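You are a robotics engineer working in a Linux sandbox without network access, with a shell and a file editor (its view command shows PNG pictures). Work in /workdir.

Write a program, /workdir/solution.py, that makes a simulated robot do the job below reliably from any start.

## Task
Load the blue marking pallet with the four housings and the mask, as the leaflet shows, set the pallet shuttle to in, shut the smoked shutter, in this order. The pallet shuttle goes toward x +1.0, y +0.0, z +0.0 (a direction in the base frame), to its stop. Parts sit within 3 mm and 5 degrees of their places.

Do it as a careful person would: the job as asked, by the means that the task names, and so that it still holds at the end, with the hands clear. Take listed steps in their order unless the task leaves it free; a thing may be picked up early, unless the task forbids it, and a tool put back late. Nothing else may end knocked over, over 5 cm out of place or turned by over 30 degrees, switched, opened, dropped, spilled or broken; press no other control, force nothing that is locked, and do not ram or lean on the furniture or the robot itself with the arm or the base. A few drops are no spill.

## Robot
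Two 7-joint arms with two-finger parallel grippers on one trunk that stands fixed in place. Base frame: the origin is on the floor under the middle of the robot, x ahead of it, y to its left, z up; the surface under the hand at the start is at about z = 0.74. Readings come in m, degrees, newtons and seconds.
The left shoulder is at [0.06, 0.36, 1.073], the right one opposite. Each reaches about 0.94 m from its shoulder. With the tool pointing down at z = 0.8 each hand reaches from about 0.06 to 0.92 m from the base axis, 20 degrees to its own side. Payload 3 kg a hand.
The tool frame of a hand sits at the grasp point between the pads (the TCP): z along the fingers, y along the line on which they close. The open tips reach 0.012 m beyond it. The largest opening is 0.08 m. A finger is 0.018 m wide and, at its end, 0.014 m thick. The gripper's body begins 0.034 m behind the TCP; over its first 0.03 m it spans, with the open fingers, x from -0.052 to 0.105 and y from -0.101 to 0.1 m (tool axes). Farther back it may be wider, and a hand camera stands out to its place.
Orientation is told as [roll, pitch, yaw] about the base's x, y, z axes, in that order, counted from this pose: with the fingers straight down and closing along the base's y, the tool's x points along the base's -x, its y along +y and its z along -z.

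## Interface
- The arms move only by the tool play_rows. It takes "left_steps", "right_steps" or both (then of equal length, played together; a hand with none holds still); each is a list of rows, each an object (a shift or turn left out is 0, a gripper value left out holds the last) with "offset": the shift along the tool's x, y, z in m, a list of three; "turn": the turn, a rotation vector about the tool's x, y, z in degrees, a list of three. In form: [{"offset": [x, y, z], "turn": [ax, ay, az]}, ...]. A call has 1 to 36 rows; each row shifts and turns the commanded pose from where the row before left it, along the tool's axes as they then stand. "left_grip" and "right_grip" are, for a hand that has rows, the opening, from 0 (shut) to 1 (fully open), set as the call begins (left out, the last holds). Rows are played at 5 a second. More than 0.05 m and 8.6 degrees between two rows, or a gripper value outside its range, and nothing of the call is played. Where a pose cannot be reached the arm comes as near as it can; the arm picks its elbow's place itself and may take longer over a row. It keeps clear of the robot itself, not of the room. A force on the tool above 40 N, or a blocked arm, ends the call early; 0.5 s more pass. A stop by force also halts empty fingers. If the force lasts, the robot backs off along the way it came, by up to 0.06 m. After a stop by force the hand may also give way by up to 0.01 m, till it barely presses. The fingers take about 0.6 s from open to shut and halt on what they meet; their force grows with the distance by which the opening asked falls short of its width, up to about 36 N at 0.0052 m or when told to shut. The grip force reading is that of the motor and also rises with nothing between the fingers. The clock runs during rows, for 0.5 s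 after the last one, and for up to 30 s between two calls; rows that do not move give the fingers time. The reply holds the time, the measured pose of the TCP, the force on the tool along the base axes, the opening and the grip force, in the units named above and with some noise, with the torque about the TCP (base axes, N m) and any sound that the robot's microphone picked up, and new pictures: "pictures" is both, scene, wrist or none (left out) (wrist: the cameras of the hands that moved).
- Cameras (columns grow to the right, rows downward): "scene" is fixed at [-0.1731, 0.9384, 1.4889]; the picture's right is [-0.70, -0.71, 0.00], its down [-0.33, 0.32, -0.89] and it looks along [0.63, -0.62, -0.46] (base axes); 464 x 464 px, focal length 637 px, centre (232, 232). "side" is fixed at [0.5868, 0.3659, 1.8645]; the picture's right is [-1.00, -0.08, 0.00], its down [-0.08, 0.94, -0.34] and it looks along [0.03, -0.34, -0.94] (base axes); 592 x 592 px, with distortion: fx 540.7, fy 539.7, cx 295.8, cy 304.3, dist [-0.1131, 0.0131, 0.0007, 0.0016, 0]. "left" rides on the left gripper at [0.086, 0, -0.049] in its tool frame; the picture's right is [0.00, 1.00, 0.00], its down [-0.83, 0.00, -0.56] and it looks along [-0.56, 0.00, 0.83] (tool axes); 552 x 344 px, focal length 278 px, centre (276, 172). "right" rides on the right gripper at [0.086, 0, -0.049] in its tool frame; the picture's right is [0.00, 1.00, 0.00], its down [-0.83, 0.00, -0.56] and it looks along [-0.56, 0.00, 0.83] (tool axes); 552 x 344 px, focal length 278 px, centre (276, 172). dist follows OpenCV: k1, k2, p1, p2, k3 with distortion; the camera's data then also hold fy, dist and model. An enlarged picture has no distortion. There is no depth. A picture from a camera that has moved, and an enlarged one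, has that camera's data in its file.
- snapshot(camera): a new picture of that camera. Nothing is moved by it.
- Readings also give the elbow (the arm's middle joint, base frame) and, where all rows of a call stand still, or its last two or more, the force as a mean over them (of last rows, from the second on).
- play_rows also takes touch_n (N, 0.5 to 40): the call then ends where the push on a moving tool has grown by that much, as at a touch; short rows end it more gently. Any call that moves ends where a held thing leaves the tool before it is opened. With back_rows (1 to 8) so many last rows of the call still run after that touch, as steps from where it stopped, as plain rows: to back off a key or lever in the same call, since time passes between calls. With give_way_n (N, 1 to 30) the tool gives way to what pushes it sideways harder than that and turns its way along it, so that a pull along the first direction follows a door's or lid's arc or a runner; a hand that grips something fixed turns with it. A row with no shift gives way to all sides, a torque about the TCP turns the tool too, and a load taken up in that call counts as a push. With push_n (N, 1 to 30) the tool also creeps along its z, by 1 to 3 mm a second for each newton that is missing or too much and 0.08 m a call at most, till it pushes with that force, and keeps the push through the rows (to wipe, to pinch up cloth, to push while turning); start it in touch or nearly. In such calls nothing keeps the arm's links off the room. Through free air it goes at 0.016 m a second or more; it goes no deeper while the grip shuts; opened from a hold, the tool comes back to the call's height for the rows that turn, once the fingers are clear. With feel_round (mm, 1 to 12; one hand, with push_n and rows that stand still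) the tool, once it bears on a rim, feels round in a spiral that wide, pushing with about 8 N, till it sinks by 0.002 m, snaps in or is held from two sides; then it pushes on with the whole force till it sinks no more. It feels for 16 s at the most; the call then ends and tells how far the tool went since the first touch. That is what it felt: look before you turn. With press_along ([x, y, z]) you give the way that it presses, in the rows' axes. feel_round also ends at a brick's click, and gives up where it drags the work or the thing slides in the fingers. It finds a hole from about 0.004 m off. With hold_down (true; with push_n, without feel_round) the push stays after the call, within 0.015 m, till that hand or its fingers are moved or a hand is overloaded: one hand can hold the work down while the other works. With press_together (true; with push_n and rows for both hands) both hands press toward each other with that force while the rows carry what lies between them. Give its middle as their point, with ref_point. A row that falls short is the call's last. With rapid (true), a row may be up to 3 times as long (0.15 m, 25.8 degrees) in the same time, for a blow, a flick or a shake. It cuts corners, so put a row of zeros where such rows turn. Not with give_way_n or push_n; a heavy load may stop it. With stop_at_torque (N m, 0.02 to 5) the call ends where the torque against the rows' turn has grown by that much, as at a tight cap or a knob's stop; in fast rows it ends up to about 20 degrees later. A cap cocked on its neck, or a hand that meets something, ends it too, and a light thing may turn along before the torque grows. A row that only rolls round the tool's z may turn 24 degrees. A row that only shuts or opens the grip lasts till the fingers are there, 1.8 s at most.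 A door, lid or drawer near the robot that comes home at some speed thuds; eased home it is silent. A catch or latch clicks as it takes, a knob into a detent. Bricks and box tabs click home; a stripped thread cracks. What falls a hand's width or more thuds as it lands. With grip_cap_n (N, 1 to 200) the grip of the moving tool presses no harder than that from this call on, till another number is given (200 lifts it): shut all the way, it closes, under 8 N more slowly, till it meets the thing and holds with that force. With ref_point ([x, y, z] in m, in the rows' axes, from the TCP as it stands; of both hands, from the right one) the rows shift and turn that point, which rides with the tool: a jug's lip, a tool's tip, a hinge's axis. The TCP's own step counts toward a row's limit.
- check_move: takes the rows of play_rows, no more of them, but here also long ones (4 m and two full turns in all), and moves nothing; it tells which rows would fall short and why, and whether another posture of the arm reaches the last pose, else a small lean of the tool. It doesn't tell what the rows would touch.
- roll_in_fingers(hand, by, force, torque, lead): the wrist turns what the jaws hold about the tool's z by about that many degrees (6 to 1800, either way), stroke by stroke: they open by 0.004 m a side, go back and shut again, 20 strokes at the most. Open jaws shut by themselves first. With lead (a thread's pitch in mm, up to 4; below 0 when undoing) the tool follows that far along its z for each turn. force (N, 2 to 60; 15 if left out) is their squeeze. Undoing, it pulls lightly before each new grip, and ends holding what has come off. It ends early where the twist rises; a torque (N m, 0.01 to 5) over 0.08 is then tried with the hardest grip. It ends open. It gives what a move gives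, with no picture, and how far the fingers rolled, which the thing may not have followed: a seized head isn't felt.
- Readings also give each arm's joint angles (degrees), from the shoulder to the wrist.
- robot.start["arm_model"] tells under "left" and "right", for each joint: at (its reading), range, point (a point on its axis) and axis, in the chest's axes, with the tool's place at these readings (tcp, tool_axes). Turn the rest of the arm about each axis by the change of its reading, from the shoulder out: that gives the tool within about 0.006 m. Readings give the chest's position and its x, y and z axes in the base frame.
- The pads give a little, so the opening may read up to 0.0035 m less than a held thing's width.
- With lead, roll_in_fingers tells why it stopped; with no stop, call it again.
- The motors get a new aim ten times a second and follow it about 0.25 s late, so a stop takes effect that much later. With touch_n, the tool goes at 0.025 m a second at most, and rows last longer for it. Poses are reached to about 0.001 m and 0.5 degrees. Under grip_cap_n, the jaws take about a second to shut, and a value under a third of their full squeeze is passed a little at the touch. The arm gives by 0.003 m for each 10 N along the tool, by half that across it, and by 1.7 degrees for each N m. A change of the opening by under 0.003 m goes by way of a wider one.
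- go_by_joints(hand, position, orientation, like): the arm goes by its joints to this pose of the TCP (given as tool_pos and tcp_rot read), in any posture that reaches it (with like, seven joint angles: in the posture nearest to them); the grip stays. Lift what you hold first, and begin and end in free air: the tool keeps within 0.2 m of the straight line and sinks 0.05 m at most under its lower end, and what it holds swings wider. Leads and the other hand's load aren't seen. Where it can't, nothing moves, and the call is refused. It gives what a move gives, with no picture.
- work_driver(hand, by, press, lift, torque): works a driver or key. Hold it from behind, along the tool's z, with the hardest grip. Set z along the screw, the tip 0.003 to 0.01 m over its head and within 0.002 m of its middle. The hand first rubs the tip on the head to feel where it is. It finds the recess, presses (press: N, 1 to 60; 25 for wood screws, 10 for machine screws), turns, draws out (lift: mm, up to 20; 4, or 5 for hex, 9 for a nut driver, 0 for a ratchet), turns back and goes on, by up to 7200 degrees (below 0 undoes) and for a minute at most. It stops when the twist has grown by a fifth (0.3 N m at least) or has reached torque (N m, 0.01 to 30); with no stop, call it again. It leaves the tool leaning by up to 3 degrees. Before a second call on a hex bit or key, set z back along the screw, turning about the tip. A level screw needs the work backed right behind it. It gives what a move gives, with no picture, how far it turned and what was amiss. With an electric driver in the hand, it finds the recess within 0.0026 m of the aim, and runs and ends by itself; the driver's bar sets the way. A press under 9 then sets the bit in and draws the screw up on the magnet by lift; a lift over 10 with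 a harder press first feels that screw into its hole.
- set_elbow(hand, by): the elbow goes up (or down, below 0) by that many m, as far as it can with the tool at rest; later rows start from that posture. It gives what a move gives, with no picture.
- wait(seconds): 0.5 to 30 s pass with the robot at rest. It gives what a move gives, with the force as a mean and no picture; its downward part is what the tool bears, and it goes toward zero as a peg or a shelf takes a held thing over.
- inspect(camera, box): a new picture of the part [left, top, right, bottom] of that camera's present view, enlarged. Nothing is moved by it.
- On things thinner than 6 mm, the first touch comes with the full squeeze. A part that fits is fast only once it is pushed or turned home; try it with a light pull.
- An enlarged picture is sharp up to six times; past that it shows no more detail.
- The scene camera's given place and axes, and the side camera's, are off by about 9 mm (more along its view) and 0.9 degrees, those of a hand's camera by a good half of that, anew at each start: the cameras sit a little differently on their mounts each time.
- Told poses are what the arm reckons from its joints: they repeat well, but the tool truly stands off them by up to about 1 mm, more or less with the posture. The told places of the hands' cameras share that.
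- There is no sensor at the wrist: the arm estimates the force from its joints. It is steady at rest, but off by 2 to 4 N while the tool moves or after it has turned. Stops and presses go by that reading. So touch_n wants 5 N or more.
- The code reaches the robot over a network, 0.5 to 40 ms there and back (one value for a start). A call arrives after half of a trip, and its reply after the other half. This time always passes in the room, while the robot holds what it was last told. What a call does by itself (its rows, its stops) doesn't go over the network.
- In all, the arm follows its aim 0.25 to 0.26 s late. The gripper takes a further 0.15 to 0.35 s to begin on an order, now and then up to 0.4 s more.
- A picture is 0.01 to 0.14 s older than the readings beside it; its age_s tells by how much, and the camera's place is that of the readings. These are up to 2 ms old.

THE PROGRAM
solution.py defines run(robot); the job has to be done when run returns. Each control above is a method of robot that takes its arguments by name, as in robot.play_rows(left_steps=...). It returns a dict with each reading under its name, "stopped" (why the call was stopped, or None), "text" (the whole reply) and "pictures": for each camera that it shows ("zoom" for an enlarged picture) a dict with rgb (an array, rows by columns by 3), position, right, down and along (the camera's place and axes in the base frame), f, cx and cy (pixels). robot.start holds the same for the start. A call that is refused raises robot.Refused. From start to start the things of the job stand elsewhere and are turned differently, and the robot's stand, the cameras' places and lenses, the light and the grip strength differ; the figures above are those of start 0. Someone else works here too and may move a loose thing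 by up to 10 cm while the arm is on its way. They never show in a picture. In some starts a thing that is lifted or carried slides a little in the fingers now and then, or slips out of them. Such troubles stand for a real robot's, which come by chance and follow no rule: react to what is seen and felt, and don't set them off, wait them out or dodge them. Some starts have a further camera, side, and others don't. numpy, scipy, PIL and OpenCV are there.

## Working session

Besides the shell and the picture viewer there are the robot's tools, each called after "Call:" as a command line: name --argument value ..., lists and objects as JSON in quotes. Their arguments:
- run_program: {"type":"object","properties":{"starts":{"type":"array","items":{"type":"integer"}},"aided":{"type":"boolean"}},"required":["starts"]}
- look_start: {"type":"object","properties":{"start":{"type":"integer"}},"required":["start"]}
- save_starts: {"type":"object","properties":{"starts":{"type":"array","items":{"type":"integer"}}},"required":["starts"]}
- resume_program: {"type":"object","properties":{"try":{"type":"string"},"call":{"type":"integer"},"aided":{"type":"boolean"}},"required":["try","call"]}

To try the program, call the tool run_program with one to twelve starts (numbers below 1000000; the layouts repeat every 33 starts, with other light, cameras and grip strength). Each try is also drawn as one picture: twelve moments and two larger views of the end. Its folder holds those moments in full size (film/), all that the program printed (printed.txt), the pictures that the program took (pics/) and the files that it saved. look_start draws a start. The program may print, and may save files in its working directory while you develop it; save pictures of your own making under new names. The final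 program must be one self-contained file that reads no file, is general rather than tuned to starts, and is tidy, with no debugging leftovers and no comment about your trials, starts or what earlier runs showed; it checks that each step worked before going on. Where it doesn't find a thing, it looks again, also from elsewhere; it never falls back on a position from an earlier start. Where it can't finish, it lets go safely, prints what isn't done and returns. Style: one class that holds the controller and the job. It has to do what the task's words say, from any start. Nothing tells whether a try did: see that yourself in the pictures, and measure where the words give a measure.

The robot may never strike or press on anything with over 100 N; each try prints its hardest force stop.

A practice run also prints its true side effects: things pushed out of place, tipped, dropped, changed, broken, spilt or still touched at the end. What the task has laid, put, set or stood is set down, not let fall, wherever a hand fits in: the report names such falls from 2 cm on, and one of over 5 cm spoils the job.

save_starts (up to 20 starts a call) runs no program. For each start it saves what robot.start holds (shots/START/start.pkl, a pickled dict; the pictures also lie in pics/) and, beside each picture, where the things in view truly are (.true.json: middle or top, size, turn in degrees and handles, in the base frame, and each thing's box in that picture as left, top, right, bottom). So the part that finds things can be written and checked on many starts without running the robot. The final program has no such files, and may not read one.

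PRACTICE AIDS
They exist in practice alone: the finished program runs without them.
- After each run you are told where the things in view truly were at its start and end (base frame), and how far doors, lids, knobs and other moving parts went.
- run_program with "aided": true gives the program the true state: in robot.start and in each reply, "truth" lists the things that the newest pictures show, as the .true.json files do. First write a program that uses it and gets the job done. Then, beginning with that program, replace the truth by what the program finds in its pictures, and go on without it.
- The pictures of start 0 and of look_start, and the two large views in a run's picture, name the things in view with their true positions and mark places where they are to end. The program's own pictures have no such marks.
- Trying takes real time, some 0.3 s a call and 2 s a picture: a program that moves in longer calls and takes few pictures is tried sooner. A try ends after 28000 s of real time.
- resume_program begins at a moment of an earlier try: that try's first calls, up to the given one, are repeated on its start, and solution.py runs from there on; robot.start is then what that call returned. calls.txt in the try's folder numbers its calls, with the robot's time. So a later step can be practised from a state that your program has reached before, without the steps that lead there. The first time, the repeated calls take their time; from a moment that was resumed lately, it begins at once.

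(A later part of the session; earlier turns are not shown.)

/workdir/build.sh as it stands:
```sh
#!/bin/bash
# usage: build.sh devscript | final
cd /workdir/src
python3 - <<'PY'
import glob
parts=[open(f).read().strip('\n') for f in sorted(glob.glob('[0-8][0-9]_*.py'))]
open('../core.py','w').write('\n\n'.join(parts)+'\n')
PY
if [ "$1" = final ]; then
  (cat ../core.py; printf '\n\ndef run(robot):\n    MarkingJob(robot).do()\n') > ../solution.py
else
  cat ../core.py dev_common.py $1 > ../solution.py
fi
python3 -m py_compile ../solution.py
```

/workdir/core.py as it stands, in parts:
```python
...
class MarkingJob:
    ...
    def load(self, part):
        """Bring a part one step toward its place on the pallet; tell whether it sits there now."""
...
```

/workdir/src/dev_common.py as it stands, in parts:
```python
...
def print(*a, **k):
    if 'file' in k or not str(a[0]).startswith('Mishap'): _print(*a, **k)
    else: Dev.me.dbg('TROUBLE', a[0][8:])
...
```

Call:
resume_program --try "033_start118" --call 399

```text
start 118: the program ran to its end; ended at 681 s after 1 calls; force stops 1, the hardest at 40 N; side effects: none; picture: runs/034_start118/film.png
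truly, at the start (base frame, m): sensor housing middle [0.346, 0.166, 0.751], turned 132.0 degrees; sensor housing middle [0.402, -0.185, 0.751], turned -43.0 degrees; sensor housing middle [0.361, 0.35, 0.751], turned 161.0 degrees; sensor housing middle [0.519, -0.213, 0.751], turned 155.0 degrees; marking mask middle [0.586, 0.31, 0.751], turned 112.0 degrees; pallet shuttle middle [0.423, -0.01, 0.763], slid to 0.0 (shut 0.0, open 0.195); smoked shutter middle [0.568, -0.01, 0.894], slid to 0.0846 (shut 0.0, open 0.085); leaflet middle [0.744, -0.384, 0.873], turned -90.0 degrees; marking pallet middle [0.435, -0.01, 0.785], turned -90.0 degrees
truly, at the end (base frame, m): sensor housing middle [0.631, 0.038, 0.782], turned -90.0 degrees; sensor housing middle [0.63, 0.007, 0.782], turned -91.0 degrees; sensor housing middle [0.63, -0.027, 0.782], turned 90.0 degrees; sensor housing middle [0.63, -0.058, 0.782], turned 90.0 degrees; marking mask middle [0.63, -0.01, 0.804], turned 90.0 degrees; pallet shuttle middle [0.618, -0.01, 0.763], slid to 0.195 (shut 0.0, open 0.195); smoked shutter middle [0.568, -0.01, 0.894], slid to 0.0846 (shut 0.0, open 0.085); marking pallet middle [0.63, -0.01, 0.785], turned -90.0 degrees; leaflet middle [0.744, -0.384, 0.873], turned -90.0 degrees
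truly, parts that move: pallet shuttle slides from 0 (shut) to 195 (open) mm: 0 at the start, 0 to 195 on the way, 195 at the end; smoked shutter slides from 0 (shut) to 85 (open) mm: 84.6 at the start, 84.6 to 84.6 on the way, 84.6 at the end
None 678.9 [-66.9, -41.3, 104.2, 136.0, -21.5, -3.3, 76.5] [0.0459, 0.1231, 1.2971] [1.5, -2.0, -3.0]
clock: 680.6
left_tool_pos: [0.5418, -0.009, 0.9628]
left_tcp_rot: [-0.2, -50.0, 0.1]
left_force: [-0.9, -1.7, -0.8]
left_torque: [0.27, -0.04, 0.12]
left_finger_gap: 0.0279
left_grip_force: 0.1
left_joint angles: [-79.7, -24.9, 114.5, 128.2, -77.0, 10.6, 118.2]
left_elbow: [0.1052, 0.1851, 1.345]
left hand out of reach, approached as far as the arm can: row 1
right_tool_pos: [0.3606, -0.52, 1.1197]
right_tcp_rot: [0.1, -0.1, 0.0]
right_force: [1.6, -0.3, 0.1]
right_torque: [0.14, 0.29, -0.01]
right_finger_gap: 0.0378
right_grip_force: 0.1
right_joint angles: [-9.0, -41.4, -15.9, 147.7, -10.8, 72.8, -17.9]
right_elbow: [-0.091, -0.359, 1.3631]
chest position: [0.0001, 0.0002, 1.0729]
chest axes: [[1.0, 0.0, -0.0001], [0.0, 1.0, -0.0001], [0.0001, 0.0001, 1.0]]
stops so far: 1, the hardest at 40 N
```

Call:
resume_program --try "033_start118" --call 414

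```text
start 118: the program ran to its end; ended at 708 s after 1 calls; force stops 0; side effects: none; picture: runs/035_start118/film.png
truly, at the start (base frame, m): sensor housing middle [0.346, 0.166, 0.751], turned 132.0 degrees; sensor housing middle [0.402, -0.185, 0.751], turned -43.0 degrees; sensor housing middle [0.361, 0.35, 0.751], turned 161.0 degrees; sensor housing middle [0.519, -0.213, 0.751], turned 155.0 degrees; marking mask middle [0.586, 0.31, 0.751], turned 112.0 degrees; pallet shuttle middle [0.423, -0.01, 0.763], slid to 0.0 (shut 0.0, open 0.195); smoked shutter middle [0.568, -0.01, 0.894], slid to 0.0846 (shut 0.0, open 0.085); leaflet middle [0.744, -0.384, 0.873], turned -90.0 degrees; marking pallet middle [0.435, -0.01, 0.785], turned -90.0 degrees
truly, at the end (base frame, m): pallet shuttle middle [0.618, -0.01, 0.763], slid to 0.195 (shut 0.0, open 0.195); smoked shutter middle [0.568, -0.01, 0.81], slid to -0.0 (shut 0.0, open 0.085)
truly, parts that move: pallet shuttle slides from 0 (shut) to 195 (open) mm: 0 at the start, 0 to 195 on the way, 195 at the end; smoked shutter slides from 0 (shut) to 85 (open) mm: 84.6 at the start, -0 to 84.6 on the way, -0 at the end
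None 707.0 [-135.6, 71.3, 131.2, 143.1, -45.8, 96.8, 17.2] [-0.0981, 0.6021, 1.2261] [-0.3, 3.2, -2.5]
clock: 708.4
left_tool_pos: [0.3612, 0.5196, 1.1213]
left_tcp_rot: [-0.1, 0.0, -0.1]
left_force: [2.1, 2.8, 0.7]
left_torque: [-0.47, 0.11, -0.24]
left_finger_gap: 0.044
left_grip_force: 0.2
left_joint angles: [-161.4, 50.8, 143.4, 146.0, -27.8, 79.8, -1.3]
left_elbow: [-0.117, 0.4709, 1.3239]
left hand out of reach, approached as far as the arm can: row 1
right_tool_pos: [0.3605, -0.5203, 1.1197]
right_tcp_rot: [0.1, -0.1, 0.0]
right_force: [2.0, -0.1, 0.1]
right_torque: [0.05, 0.13, -0.04]
right_finger_gap: 0.0378
right_grip_force: 0.1
right_joint angles: [-9.0, -41.4, -15.9, 147.7, -10.8, 72.7, -17.9]
right_elbow: [-0.091, -0.359, 1.3631]
chest position: [-0.0, -0.0001, 1.0729]
chest axes: [[1.0, 0.0, 0.0], [0.0, 1.0, 0.0002], [0.0, -0.0002, 1.0]]
stops so far: 1, the hardest at 40 N
```

```bash
cd /workdir && cat > solution.py <<'E'
def run(robot):
    for k in range(8):
        r = robot.set_elbow(hand="left", by=0.008)
        print(r["clock"], r["stopped"], r["left_joint angles"], r["left_elbow"], r["left_tool_pos"], r["left_force"], r["text"].split("\n")[-1][:60])
E
python - <<'E'
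import pickle
s=pickle.load(open('/workdir/shots/0/start.pkl','rb'))
print([(j['at'],j['range']) for j in s['arm_model']['left']['joints']] if 'joints' in s['arm_model']['left'] else s['arm_model']['left'])
E
```

```text
{'at': [3.92, -30.21, 4.71, 136.16, 2.48, 73.95, 7.31], 'range': [[-164.0, 164.0], [-99.0, 99.0], [-164.0, 164.0], [6.0, 174.0], [-164.0, 164.0], [-33.0, 179.0], [-209.0, 119.0]], 'point': [[0.06, 0.36, 0.0], [0.06, 0.36, 0.0], [-0.0986, 0.3709, 0.2731], [-0.0282, 0.3593, 0.3145], [0.36, 0.3059, 0.2877], [0.36, 0.3059, 0.2877], [0.4473, 0.2946, 0.1808]], 'axis': [[0.0, 0.0, -1.0], [0.0684, 0.9977, 0.0], [0.502, -0.0344, -0.8642], [0.1389, 0.9894, 0.0413], [-0.9534, 0.1223, 0.2759], [0.1272, 0.9919, -0.0002], [-0.0005, 0.0003, 1.0]], 'slides': [False, False, False, False, False, False, False], 'tcp': [0.4474, 0.2946, 0.0808], 'tool_axes': [[-1.0, 0.0, -0.0005], [0.0, 1.0, -0.0003], [0.0005, -0.0003, -1.0]]}
```

Call:
resume_program --try "033_start118" --call 399

```text
start 118: the program ran to its end; ended at 686 s after 8 calls; force stops 0; side effects: none; picture: runs/036_start118/film.png
truly, at the start (base frame, m): sensor housing middle [0.346, 0.166, 0.751], turned 132.0 degrees; sensor housing middle [0.402, -0.185, 0.751], turned -43.0 degrees; sensor housing middle [0.361, 0.35, 0.751], turned 161.0 degrees; sensor housing middle [0.519, -0.213, 0.751], turned 155.0 degrees; marking mask middle [0.586, 0.31, 0.751], turned 112.0 degrees; pallet shuttle middle [0.423, -0.01, 0.763], slid to 0.0 (shut 0.0, open 0.195); smoked shutter middle [0.568, -0.01, 0.894], slid to 0.0846 (shut 0.0, open 0.085); leaflet middle [0.744, -0.384, 0.873], turned -90.0 degrees; marking pallet middle [0.435, -0.01, 0.785], turned -90.0 degrees
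truly, at the end (base frame, m): sensor housing middle [0.63, -0.027, 0.782], turned 90.0 degrees; marking mask middle [0.63, -0.01, 0.804], turned 90.0 degrees; pallet shuttle middle [0.618, -0.01, 0.763], slid to 0.195 (shut 0.0, open 0.195); smoked shutter middle [0.568, -0.01, 0.894], slid to 0.0846 (shut 0.0, open 0.085); marking pallet middle [0.63, -0.01, 0.785], turned -90.0 degrees; leaflet middle [0.744, -0.384, 0.873], turned -90.0 degrees
truly, parts that move: pallet shuttle slides from 0 (shut) to 195 (open) mm: 0 at the start, 0 to 195 on the way, 195 at the end; smoked shutter slides from 0 (shut) to 85 (open) mm: 84.6 at the start, 84.6 to 84.6 on the way, 84.6 at the end
679.8 None [-67.3, -40.8, 103.7, 135.5, -26.8, -3.1, 80.8] [0.0492, 0.1251, 1.299] [0.5416, -0.0089, 0.9627] [-0.8, -1.7, -2.7] stops so far: 1, the hardest at 40 N
680.8 None [-68.4, -39.4, 103.2, 134.2, -38.6, -2.1, 90.7] [0.055, 0.1312, 1.3051] [0.5417, -0.0088, 0.9627] [-0.9, -2.8, -0.9] stops so far: 1, the hardest at 40 N
681.8 None [-69.1, -38.3, 103.2, 133.3, -44.8, -1.3, 95.6] [0.0599, 0.1351, 1.3091] [0.5416, -0.0088, 0.9627] [1.1, -1.1, -2.0] stops so far: 1, the hardest at 40 N
682.8 None [-70.5, -36.1, 104.0, 131.8, -54.3, 0.4, 103.2] [0.068, 0.1418, 1.3159] [0.5416, -0.009, 0.9627] [0.3, -1.9, -2.9] stops so far: 1, the hardest at 40 N
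683.6 None [-71.3, -35.0, 104.6, 131.1, -57.9, 1.3, 106.0] [0.072, 0.1459, 1.3201] [0.5416, -0.0088, 0.9626] [-0.8, -1.1, -3.7] stops so far: 1, the hardest at 40 N
684.5 None [-72.2, -33.6, 105.5, 130.5, -61.7, 2.5, 108.7] [0.076, 0.152, 1.3239] [0.5417, -0.0088, 0.9627] [1.1, -1.6, -1.1] stops so far: 1, the hardest at 40 N
685.4 None [-73.3, -32.0, 106.8, 129.9, -65.5, 3.9, 111.4] [0.0821, 0.157, 1.3281] [0.5416, -0.0091, 0.9627] [0.8, -3.5, -1.0] stops so far: 1, the hardest at 40 N
686.3 None [-74.5, -30.4, 108.2, 129.4, -68.7, 5.4, 113.5] [0.0869, 0.1641, 1.3331] [0.5417, -0.0087, 0.9626] [-1.0, -1.1, -0.7] stops so far: 1, the hardest at 40 N
```

```bash
cd /workdir && ./build.sh final && cmp solution.py final_candidate_2.py; wc solution.py; grep -c '^class ' solution.py; awk 'length>120' solution.py | wc -l; grep -n -i 'dbg\|debug' solution.py; cat src/20_motion.py
```

```text
 1526  9913 83035 solution.py
1
0
    # ------------------------------------------------------------------ motion

    def tool(self, hand):
        """The measured pose of the tool."""
        axes = self.turn(*self.reading[hand + "_tcp_rot"]) @ self.turn(y=180)
        return self.pose(self.reading[hand + "_tool_pos"], axes)

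    def here(self, hand):
        """The stance that the hand was last told to take."""
        return self.stance(hand, self.aim[hand])

    def gap(self, hand):
        return self.reading[hand + "_finger_gap"]

    def holding(self, hand):
        """Whether the jaws stand as wide as what they have taken."""
        return self.held[hand] is not None and abs(self.gap(hand) - self.held[hand].width + MM) < 4 * MM

    def mishap(self, stance, reason):
        """The error for something that has failed at a stance, which later plans are to shun."""
        self.mishaps.append(stance)
        return RuntimeError(reason)

    def rows(self, hand, path, step, degrees):
        """The rows that lead along a path, and the pose at the end of each."""
        poses = list(self.stance_poses(self.sweep([self.here(hand), *path], step, degrees)))
        poses = poses[1:] or poses
        changes = [inv(before) @ after for before, after in zip([self.aim[hand]] + poses, poses)]
        rows = [{"offset": change[:3, 3].tolist(),
                 "turn": Rotation.from_matrix(change[:3, :3]).as_rotvec(degrees=True).tolist()}
                for change in changes]
        return rows, poses

    def move(self, hand, *path, step=0.035, touch=None):
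        """Follow a path of stances.  With touch (N), tell whether a contact ended the move."""
        rows, poses = self.rows(hand, path, step, 7.5)
        options = {} if touch is None else {"touch_n": touch}
        rows, poses = rows + [{}], poses + poses[-1:]
        for first in range(0, len(rows), 36):
            before, self.aim[hand] = self.aim[hand], poses[first:first + 36][-1]
            self.reading = self.robot.play_rows(**{hand + "_steps": rows[first:first + 36]}, **options)
            stopped = self.reading["stopped"]
            if stopped and "as much as was asked" in stopped:
                self.aim[hand] = self.pose(self.halt(hand, before, poses[first:first + 36]), self.aim[hand][:3, :3])
                return True
            if not stopped and self.astray(hand):
                self.reading = self.robot.wait(seconds=1.0)
                stopped = self.astray(hand) and f"the {hand} hand fell short of its aim"
            if stopped:
                self.aim[hand] = self.tool(hand)
            if self.held[hand] and not self.holding(hand):
                raise RuntimeError(f"the {self.held[hand].part.name} slipped out of the fingers")
            if stopped:
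                raise self.mishap(path[-1], stopped)
        return False

    def halt(self, hand, start, poses):
        """The point of a path at which the hand has come to rest."""
        places = self.sweep([pose[:3, 3] for pose in [start, *poses]], 0.1 * MM, 1)
        return places[norm(places - self.tool(hand)[:3, 3], axis=1).argmin()]

    def astray(self, hand):
        miss = inv(self.aim[hand]) @ self.tool(hand)
        return norm(miss[:3, 3]) > 8 * MM or Rotation.from_matrix(miss[:3, :3]).magnitude() > np.radians(3)

    def settle(self, hand, stance):
        """Bring the measured stance onto the given one.

        The arm ignores changes of under a millimetre, so each correction comes with a hop.
        """
        for _ in range(4):
            miss = stance - self.stance(hand, self.tool(hand))
            if norm(miss[:2]) < 0.17 * MM and abs(miss[2]) < MM and norm(miss[3:]) < 0.25:
                return
            aim = self.here(hand) + miss
            self.move(hand, self.raised(aim, 4 * MM), aim, step=4 * MM)

    def grip(self, hand, opening):
        """Set the jaws and wait until they are at rest."""
        self.reading = self.robot.play_rows(**{hand + "_steps": [{}] * 3,
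                                               hand + "_grip": float(min(opening / FULL_OPENING, 1.0))})
        for _ in range(4):
            before = self.gap(hand)
            self.reading = self.robot.wait(seconds=0.5)
            if abs(self.gap(hand) - before) < 0.3 * MM:
                break

    # ------------------------------------------------------------------ paths

    def arm_lines(self, hand, stances):
        """For each stance, the line from the shoulder to the wrist."""
        poses = self.stance_poses(stances)
        axes = poses[:, :3, 2]
        behind = poses[:, :3, 3] - WRIST_BEHIND_TOOL * axes - SHOULDER * [1, SIDES[hand], 1]
        across = behind - axes * (behind * axes).sum(1, keepdims=True)
        return behind - WRIST_OFF_AXIS * across / norm(across, axis=1, keepdims=True)

    def stretch(self, hand, stances):
        return norm(self.arm_lines(hand, stances), axis=1)

    def arm_box(self, hand, stance):
        """A box about the wrist and the forearm; the elbow lies above it."""
        line = self.arm_lines(hand, stance)[0]
        along = line / norm(line)
        level = np.cross([0, 0, 1], along)
        axes = np.column_stack([along, level / norm(level), np.cross(along, level / norm(level))])
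        middle = SHOULDER * [1, SIDES[hand], 1] + line - along * (0.15 - ARM_RADIUS)
        return self.pose(middle, axes * [0.15, ARM_RADIUS + 0.03, ARM_RADIUS])

    def bend(self, hand, stances):
        """For each stance, by how many degrees the tool dips against the forearm."""
        lines, axes = self.arm_lines(hand, stances), self.stance_poses(stances)[:, :3, 2]
        stretch = norm(lines, axis=1)
        forearm = (np.arcsin(lines[:, 2] / stretch)
                   - np.arccos((FOREARM ** 2 + stretch ** 2 - UPPER_ARM ** 2) / (2 * FOREARM * stretch)))
        outward = (axes[:, :2] * lines[:, :2]).sum(1) / norm(lines[:, :2], axis=1)
        return np.degrees(forearm - np.arctan2(axes[:, 2], outward))

    def reaches(self, hand, stances):
        stances = np.atleast_2d(stances)
        roll = SIDES[hand] * (stances[:, 3] - self.bearing(hand, stances))
        lines = self.arm_lines(hand, stances)
        on_the_way_down = np.maximum(lines, [-np.inf, -np.inf, 0])
        return (SHORTEST_ARM < norm(on_the_way_down, axis=1).min() and norm(lines, axis=1).max() < LONGEST_ARM
                and ROLL_RANGE[0] < roll.min() and roll.max() < ROLL_RANGE[1]
                and self.bend(hand, stances).min() > LEAST_BEND)

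    def can_follow(self, hand, path):
        """Whether the robot itself finds a path within its reach."""
        self.take_turn(hand)
        rows, _ = self.rows(hand, path, 0.2, 40)
        text = self.robot.check_move(**{hand + "_steps": rows[:36]})["text"]
        return "would fall short" not in text

    def room(self, path, boxes, obstacles):
        """The least clearance along a path of boxes that are given in the tool frame."""
        return self.clearance(self.stance_poses(self.sweep(path, 0.012, 6))[:, None] @ boxes, obstacles)

    def path_cost(self, hand, path):
        """A path's length.  With a load, the way over the gap behind the pallet counts more: no hand fits in there."""
        x, y = (self.sweep(path[:, :2], 5 * MM, 1) - self.station[:2, 3]).T
        over_gap = 5 * MM * np.sum((x > 15 * MM) & (np.abs(y) < 160 * MM)) if self.held[hand] else 0
        return norm(np.diff(path[:, :3], axis=0), axis=1).sum() + 5 * over_gap

    def route(self, hand, start, goal, boxes, obstacles):
        """The cheapest roomy path among: straight, over the top, and round by the station's front; or None."""
        margin = np.clip(min(self.room([stance], boxes, obstacles) for stance in (start, goal)) - MM, MM, 12 * MM)
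        paths = []
        for height, front in itertools.product((0, 0.82, 0.86, 0.92, 1.0, SAFE_Z), (np.inf, -0.03, -0.11)):
            above = [self.raised(stance, max(0, height - stance[2])) for stance in (start, goal)]
            first, last = (np.minimum(stance, [self.station[0, 3] + front] + [np.inf] * 5) for stance in above)
            bends = [first, [*last[:2], first[2], *last[3:]], [*first[:3], *last[3:]], [*last[:3], *first[3:]]]
            paths += [np.array([start, above[0], first, bend, last, above[1], goal]) for bend in bends]
        best, best_room = None, 3 * MM
        for path in sorted(paths, key=partial(self.path_cost, hand)):
            room = self.room(path, boxes, obstacles) if self.reaches(hand, self.sweep(path[1:], 0.03, 15)) else 0
            if room > margin:
                return path[1:]
            if room > best_room:
                best, best_room = path[1:], room
        return best

    def escape(self, start, boxes, obstacles):
        """The short way up and aside that gains the most room."""
        ways = [start + np.pad([(0, 0, 0), (0, 0, rise), (x, y, rise), (x, y, HOVER)], ((0, 0), (0, 3)))
                for x, y in [(0, 0), *SIDESTEPS] for rise in (15 * MM, 0)]
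        return max(ways, key=lambda way: round(3 * self.room(way, boxes, obstacles)
                                               + min(self.room(way[-1:], boxes, obstacles), 12 * MM), 3))

    def follow_route(self, hand, goal):
        """Go to a stance by a clear path, with whatever the hand holds."""
        held, self.aim[hand] = self.held[hand], self.tool(hand)
        load = held.hold @ held.part.boxes if held else NO_BOXES
        boxes = np.concatenate([self.boxes(HAND), self.finger_boxes(self.gap(hand)), load])
        path = self.route(hand, self.here(hand), goal, boxes, self.obstacles())
        if path is None:
            self.move(hand, *self.escape(self.here(hand), boxes, self.obstacles()), step=5 * MM, touch=2 * TOUCH)
            path = self.route(hand, self.here(hand), goal, boxes, self.obstacles())
        if path is None:
            raise self.mishap(goal, f"there is no clear path for the {hand} hand")
        self.move(hand, *path, step=0.025 if held else 0.035)

    def untwist(self, hand):
        """Swing the shoulder back, high above the table."""
        self.follow_route(hand, self.mirrored(hand, READY))
        self.reading = self.robot.go_by_joints(hand=hand, position=self.mirrored(hand, REST)[:3].tolist(),
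                                               orientation=[0, 0, 0], like=REST_JOINTS)

    def travel(self, hand, goal):
        """Go to a stance, and keep the arm from winding toward its joints' limits."""
        if abs(self.reading[hand + "_joint angles"][0]) > 110 and not self.held[hand]:
            self.untwist(hand)
        self.follow_route(hand, goal)
        if abs(self.reading[hand + "_joint angles"][2]) > 20:
            self.reading = self.robot.set_elbow(hand=hand, by=0.3)
        self.aim[hand] = self.tool(hand)

    @staticmethod
    def mirrored(hand, stance):
        """A stance of the left hand, as this hand takes it."""
        return np.array(stance) * [1, SIDES[hand], 1, SIDES[hand], 1, SIDES[hand]]

    def at_rest(self, hand):
        return norm((self.here(hand) - self.mirrored(hand, REST))[:3]) < 0.01

    def park(self, hand):
        if not self.at_rest(hand):
            self.travel(hand, self.mirrored(hand, REST))

    def take_turn(self, hand):
        """Get the other arm out of the way, and this one ready."""
        self.park("right" if hand == "left" else "left")
        if hand not in self.calibrated:
            self.calibrate(hand)

    def go_to_view(self, hand, view):
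        """Go to a stance to look from, drawn toward the shoulder as far as the arm needs."""
        stance = self.mirrored(hand, [*view, 0]) + [*self.station[:3, 3], 0, 0, 0]
        toward = SHOULDER[:2] * [1, SIDES[hand]] - stance[:2]
        while self.stretch(hand, stance)[0] > LONGEST_ARM - 0.02:
            stance[:2] += 0.005 * toward / norm(toward)
        self.travel(hand, stance)
```

```bash
cd /workdir && python - <<'E'
p='src/20_motion.py'
s=open(p).read()
old='''        if abs(self.reading[hand + "_joint angles"][2]) > 20:
            self.reading = self.robot.set_elbow(hand=hand, by=0.3)
'''
new='''        joints = np.abs(self.reading[hand + "_joint angles"])
        if joints[2] > 20 and joints[5] > 15:  # with a straight wrist, lifting the elbow would whirl the forearm
            self.reading = self.robot.set_elbow(hand=hand, by=0.3)
'''
assert old in s
open(p,'w').write(s.replace(old,new))
E
./build.sh final && cp solution.py final_candidate_3.py && awk 'length>120' solution.py | wc -l && sed -n 1,200p solution.py
```

```text
0
"""Load the marking pallet, run the shuttle in and shut the smoked shutter.

The job is done by the hand cameras alone.  Edge models of the pallet and the parts
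are fitted to their pictures; the pallet also serves to calibrate the camera mounts.
Grasps and paths are checked against box models of the hand and of the station.
A part that slips or is moved is looked for again, drawn into the open if no grasp
fits it, and tipped upright on the table if it lies wrong.

Conventions
    pose    4 x 4 matrix, in the base frame unless said otherwise, in metres
    stance  tool pose as (x, y, z, yaw, tilt, lean), with the angles in degrees: the jaws close
            along a line that is turned by yaw and rises by lean, and tilt turns the hand
            about that line (below 0 its camera goes down)
    box     4 x 4 matrix that maps the cube [-1, 1]^3 onto the box
The drawings below give boxes as (x0, x1, y0, y1, z0, z1) in millimetres.
"""
import itertools
from functools import partial
from types import SimpleNamespace

import cv2
import numpy as np
from numpy.linalg import inv, norm
from scipy.optimize import least_squares
from scipy.spatial.transform import Rotation

MM = 0.001
TABLE_Z = 0.74
SIDES = {"right": -1, "left": 1}
NO_BOXES = np.empty((0, 4, 4))
CORNERS = np.array(list(itertools.product((-1, 1), repeat=3)))
BOX_TURNS = np.round(Rotation.create_group("O").as_matrix())
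BOTH_WAYS = [np.eye(4), np.diag([-1, -1, 1, 1])]
PLAN_STEP = 2 * MM

# The leaflet, with the pallet's label toward the robot: order and pocket (y, in mm).
POCKETS = {"red": 48, "silver": 17, "black": -17, "gold": -48}

# The station, from the middle of the pallet's top face with the shuttle out.
SAFE_FRONT = 165 * MM  # a part is not drawn further than this toward the table's edge
PALLET_TOP = 40 * MM
POCKET_DEPTH = 9 * MM
PIN_TOP = 25 * MM
PALLET = [(-32, 32, -80, 80, -14, 0), (-3, 3, 68, 74, 0, 25), (-3, 3, -74, -68, 0, 25)]
SHUTTLE = [(-146, -124, -11, 11, -14, 15), (-146, -43, -7, 7, -21, -13), (-44, 44, -94, 94, -24, -7)]
SHUTTER = [(98, 132, -14, 14, 133, 151)]
FRAME = [(-103, 272, -123, 123, -40, -32), (-65, 140, 44, 56, -32, -23), (-65, 140, -56, -44, -32, -23),
         (130, 268, -112, 112, -32, 160), (145, 255, -66, 66, 160, 235)]

# The parts, with the axes that they have on the pallet.
HOUSING = [(-20, 20, -12, 12, -11, 11)]
BEVEL = 0.17
MASK = [(-20, 20, -6, 6, 2, 23), (-27, 27, -79, 79, 0, 2)]

# The leaflet on its stand: width and length in mm, slope in degrees.
LEAFLET_WIDTH, LEAFLET_LENGTH, LEAFLET_SLOPE = 426, 305, 62

# The hand in the tool frame, with some room to spare: body, block, camera, its strut, wrist.
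HAND = [(-30, 30, -106, 106, -102, -31), (-57, -30, -22, 22, -90, -35), (64, 109, -19, 19, -72, -28),
        (30, 75, -12, 12, -105, -55), (-52, 52, -52, 52, -300, -102), (-80, 80, -90, 90, -175, -115)]
FINGER_TIP = 12 * MM
FINGER_HALF_WIDTH = 9.5 * MM
FULL_OPENING = 80 * MM

# The arm.
SHOULDER = np.array([0.06, 0.36, 1.073])
UPPER_ARM, FOREARM = 0.327, 0.393
WRIST_BEHIND_TOOL = 0.207
WRIST_OFF_AXIS = 0.088
ARM_RADIUS = 0.07
LONGEST_ARM = 0.714
SHORTEST_ARM = 0.228
LEAST_BEND = -15
ROLL_RANGE = (-195, 105)
SAFE_Z = 1.10
READY = (0.62, 0.36, 1.14, 0, 0, 0)
REST, REST_JOINTS = (0.36, 0.52, 1.12, 0, 0, 0), [0, -40, 0, 147, 0, 73, 0]

# Handling.
HOVER = 40 * MM
LEAST_ROOM = 2 * MM
TOUCH = 7.0
TILTS = (0, -10, 10, -20, 20, -32, 32, 45)
TILTS_ON_TABLE = (-20, 45)
SIDESTEPS = np.array([(-20, 0), (0, 45), (0, -45), (0, 80), (0, -80), (-50, 0)]) * MM

# How well the edges in a picture have to agree with a model for a whole part, or its holes, to count as seen.
EDGE_MATCH = 0.34
HOLE_MATCH = 0.27

# Styles of grasp: how far off the middle and how much less deep (as shares), and how far askew (degrees).
SQUARE_GRASP = [(0, 0, 0)]
AWKWARD_GRASPS = [(-0.6, 0, 0), (0.6, 0, 0), (0, 0.35, 0), (-0.7, 0.3, 0), (0.7, 0.3, 0)]
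SKEW_GRASPS = [(0, shallow, skew) for shallow in (0, 0.35) for skew in (-15, 15, -30, 30, 45)]
ON_TOP = [(0, 1, 0), (0, 1, 45), (-0.6, 1, 0), (0.6, 1, 0)]

# Stances of the left hand to look from, counted from the pallet; the right hand mirrors them.
LOOKOUTS = [(-0.13, 0.20, 0.33, 0, 0), (-0.13, 0.05, 0.22, 0, 0), (0.0, 0.13, 0.23, -90, 0),
            (0.0, 0.26, 0.32, 0, 14), (-0.10, 0.38, 0.32, 0, 0)]
PALLET_VIEWS = [(-0.02, 0, 0.11, 0, 0), (-0.04, 0.03, 0.11, -90, 0), (-0.04, 0, 0.11, 0, -22),
                (-0.06, 0.02, 0.13, -45, 0), (-0.05, 0, 0.15, 0, 0)]
CABIN_VIEW = (-0.02, 0, 0.16, 0, -50)


class MarkingJob:
    """The controller and the job.  A step that fails raises RuntimeError with the reason."""

    def __init__(self, robot):
        self.robot = robot
        self.reading = robot.start
        self.aim = {hand: self.tool(hand) for hand in SIDES}
        self.mount = {}
        for hand in SIDES:
            picture = robot.start["pictures"][hand]
            axes = np.column_stack([picture["right"], picture["down"], picture["along"]])
            self.mount[hand] = inv(self.tool(hand)) @ self.pose(picture["position"], axes)
        self.calibrated = set()
        self.station = None
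        self.leaflet = NO_BOXES
        self.first_views = {}
        self.mishaps = []
        self.chance = np.random.default_rng(0)
        self.shuttle = self.make_slider("shuttle", SHUTTLE, (-135, 0, 7), (195, 0, 0), (-15, -20, -25))
        self.shutter = self.make_slider("shutter", SHUTTER, (107, 0, 143), (0, 0, -85), (-40, -45, -50))
        self.held = dict.fromkeys(SIDES)
        self.pallet = self.make_pallet()
        self.parts = [self.make_housing(name) for name in POCKETS] + [self.make_mask()]

    # ------------------------------------------------------------------ geometry

    @staticmethod
    def pose(place=(0, 0, 0), axes=np.eye(3)):
        pose = np.eye(4)
        pose[:3, :3], pose[:3, 3] = axes, place
        return pose

    @staticmethod
    def turn(x=0.0, y=0.0, z=0.0):
        """Rotation by these degrees about x, then y, then z."""
        return Rotation.from_euler("xyz", [x, y, z], degrees=True).as_matrix()

    @staticmethod
    def apply(pose, points):
        return np.asarray(points) @ pose[:3, :3].T + pose[:3, 3]

    @classmethod
    def nudged(cls, pose, change, axes=np.eye(3)):
        """The pose shifted by change[:3] and turned on the spot by change[3:] (radians)."""
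        spin = Rotation.from_rotvec(axes @ change[3:]).as_matrix()
        return cls.pose(pose[:3, 3] + axes @ change[:3], spin @ pose[:3, :3])

    @classmethod
    def level_shifts(cls, *lengths):
        """Shifts by these lengths toward all sides."""
        return [cls.turn(z=bearing) @ [length, 0, 0] for length in lengths for bearing in range(0, 360, 30)]

    @staticmethod
    def slant(pose):
        """By how many degrees a pose is off the upright."""
        return np.degrees(np.arccos(np.clip(pose[2, 2], -1, 1)))

    @classmethod
    def boxes(cls, drawing):
        spans = np.reshape(drawing, (-1, 3, 2)) * MM
        return np.array([cls.pose(span.mean(1), np.diag(np.ptp(span, axis=1) / 2)) for span in spans])

    @staticmethod
    def clearance(moving, fixed):
        """Least gap between two sets of boxes, along their faces' normals."""
        def gaps(first, second):
            halves = norm(first[:, :3, :3], axis=1)
            normals = (first[:, :3, :3] / halves[:, None]).transpose(0, 2, 1)
            spans = np.tensordot(normals, second[:, :3], axes=(2, 1))
            apart = np.abs(spans[..., 3] - normals @ first[:, :3, 3:])
            return (apart - np.abs(spans[..., :3]).sum(3) - halves[..., None]).max(1)
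        moving = moving.reshape(-1, 4, 4)
        return np.maximum(gaps(moving, fixed), gaps(fixed, moving).T).min()

    @staticmethod
    def stance_poses(stances):
        stances = np.atleast_2d(stances)
        poses = np.tile(np.eye(4), (len(stances), 1, 1))
        angles = stances[:, [4, 5, 3]] + [180, 0, 0]
        poses[:, :3, :3] = Rotation.from_euler("yxz", angles, degrees=True).as_matrix()
        poses[:, :3, 3] = stances[:, :3]
        return poses

    @classmethod
    def stance(cls, hand, pose):
        """The stance of a tool pose, with the yaw counted as the wrist can turn to it."""
        yaw = np.degrees(np.arctan2(-pose[0, 1], pose[1, 1]))
        lean = np.degrees(np.arctan2(pose[2, 1], np.hypot(pose[0, 1], pose[1, 1])))
        fingers = pose[:3, 2] @ cls.turn(x=lean, z=yaw)
        middle = cls.bearing(hand, pose[:3, 3]) + SIDES[hand] * np.mean(ROLL_RANGE)
        yaw = middle + (yaw - middle + 180) % 360 - 180
        return np.array([*pose[:3, 3], yaw, np.degrees(np.arctan2(-fingers[0], -fingers[2])), lean])

    @classmethod
    def stance_at(cls, hand, hold, place):
        """The stance that brings a part, held in this way, to a place."""
```

Call:
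run_program --starts '[118]'

```text
start 118: the program ran to its end; ended at 362 s after 217 calls; force stops 0; side effects: none; picture: runs/037_start118/film.png
truly, at the start (base frame, m): sensor housing middle [0.346, 0.166, 0.751], turned 132.0 degrees; sensor housing middle [0.402, -0.185, 0.751], turned -43.0 degrees; sensor housing middle [0.361, 0.35, 0.751], turned 161.0 degrees; sensor housing middle [0.519, -0.213, 0.751], turned 155.0 degrees; marking mask middle [0.586, 0.31, 0.751], turned 112.0 degrees; pallet shuttle middle [0.423, -0.01, 0.763], slid to 0.0 (shut 0.0, open 0.195); smoked shutter middle [0.568, -0.01, 0.894], slid to 0.0846 (shut 0.0, open 0.085); leaflet middle [0.744, -0.384, 0.873], turned -90.0 degrees; marking pallet middle [0.435, -0.01, 0.785], turned -90.0 degrees
truly, at the end (base frame, m): sensor housing middle [0.63, 0.038, 0.782], turned 90.0 degrees; sensor housing middle [0.63, 0.008, 0.782], turned -90.0 degrees; sensor housing middle [0.63, -0.027, 0.782], turned 90.0 degrees; sensor housing middle [0.631, -0.057, 0.782], turned 90.0 degrees; marking mask middle [0.631, -0.01, 0.804], turned 90.0 degrees; pallet shuttle middle [0.618, -0.01, 0.763], slid to 0.195 (shut 0.0, open 0.195); smoked shutter middle [0.568, -0.01, 0.81], slid to -0.0 (shut 0.0, open 0.085)
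truly, parts that move: pallet shuttle slides from 0 (shut) to 195 (open) mm: 0 at the start, 0 to 195 on the way, 195 at the end; smoked shutter slides from 0 (shut) to 85 (open) mm: 84.6 at the start, -0 to 84.6 on the way, -0 at the end
Done: the pallet is loaded, the shuttle is in and the shutter is shut.
```

```bash
cd /workdir && cmp solution.py final_candidate_3.py && echo same && ls runs | tail -3
```

```text
same
035_start118
036_start118
037_start118
```

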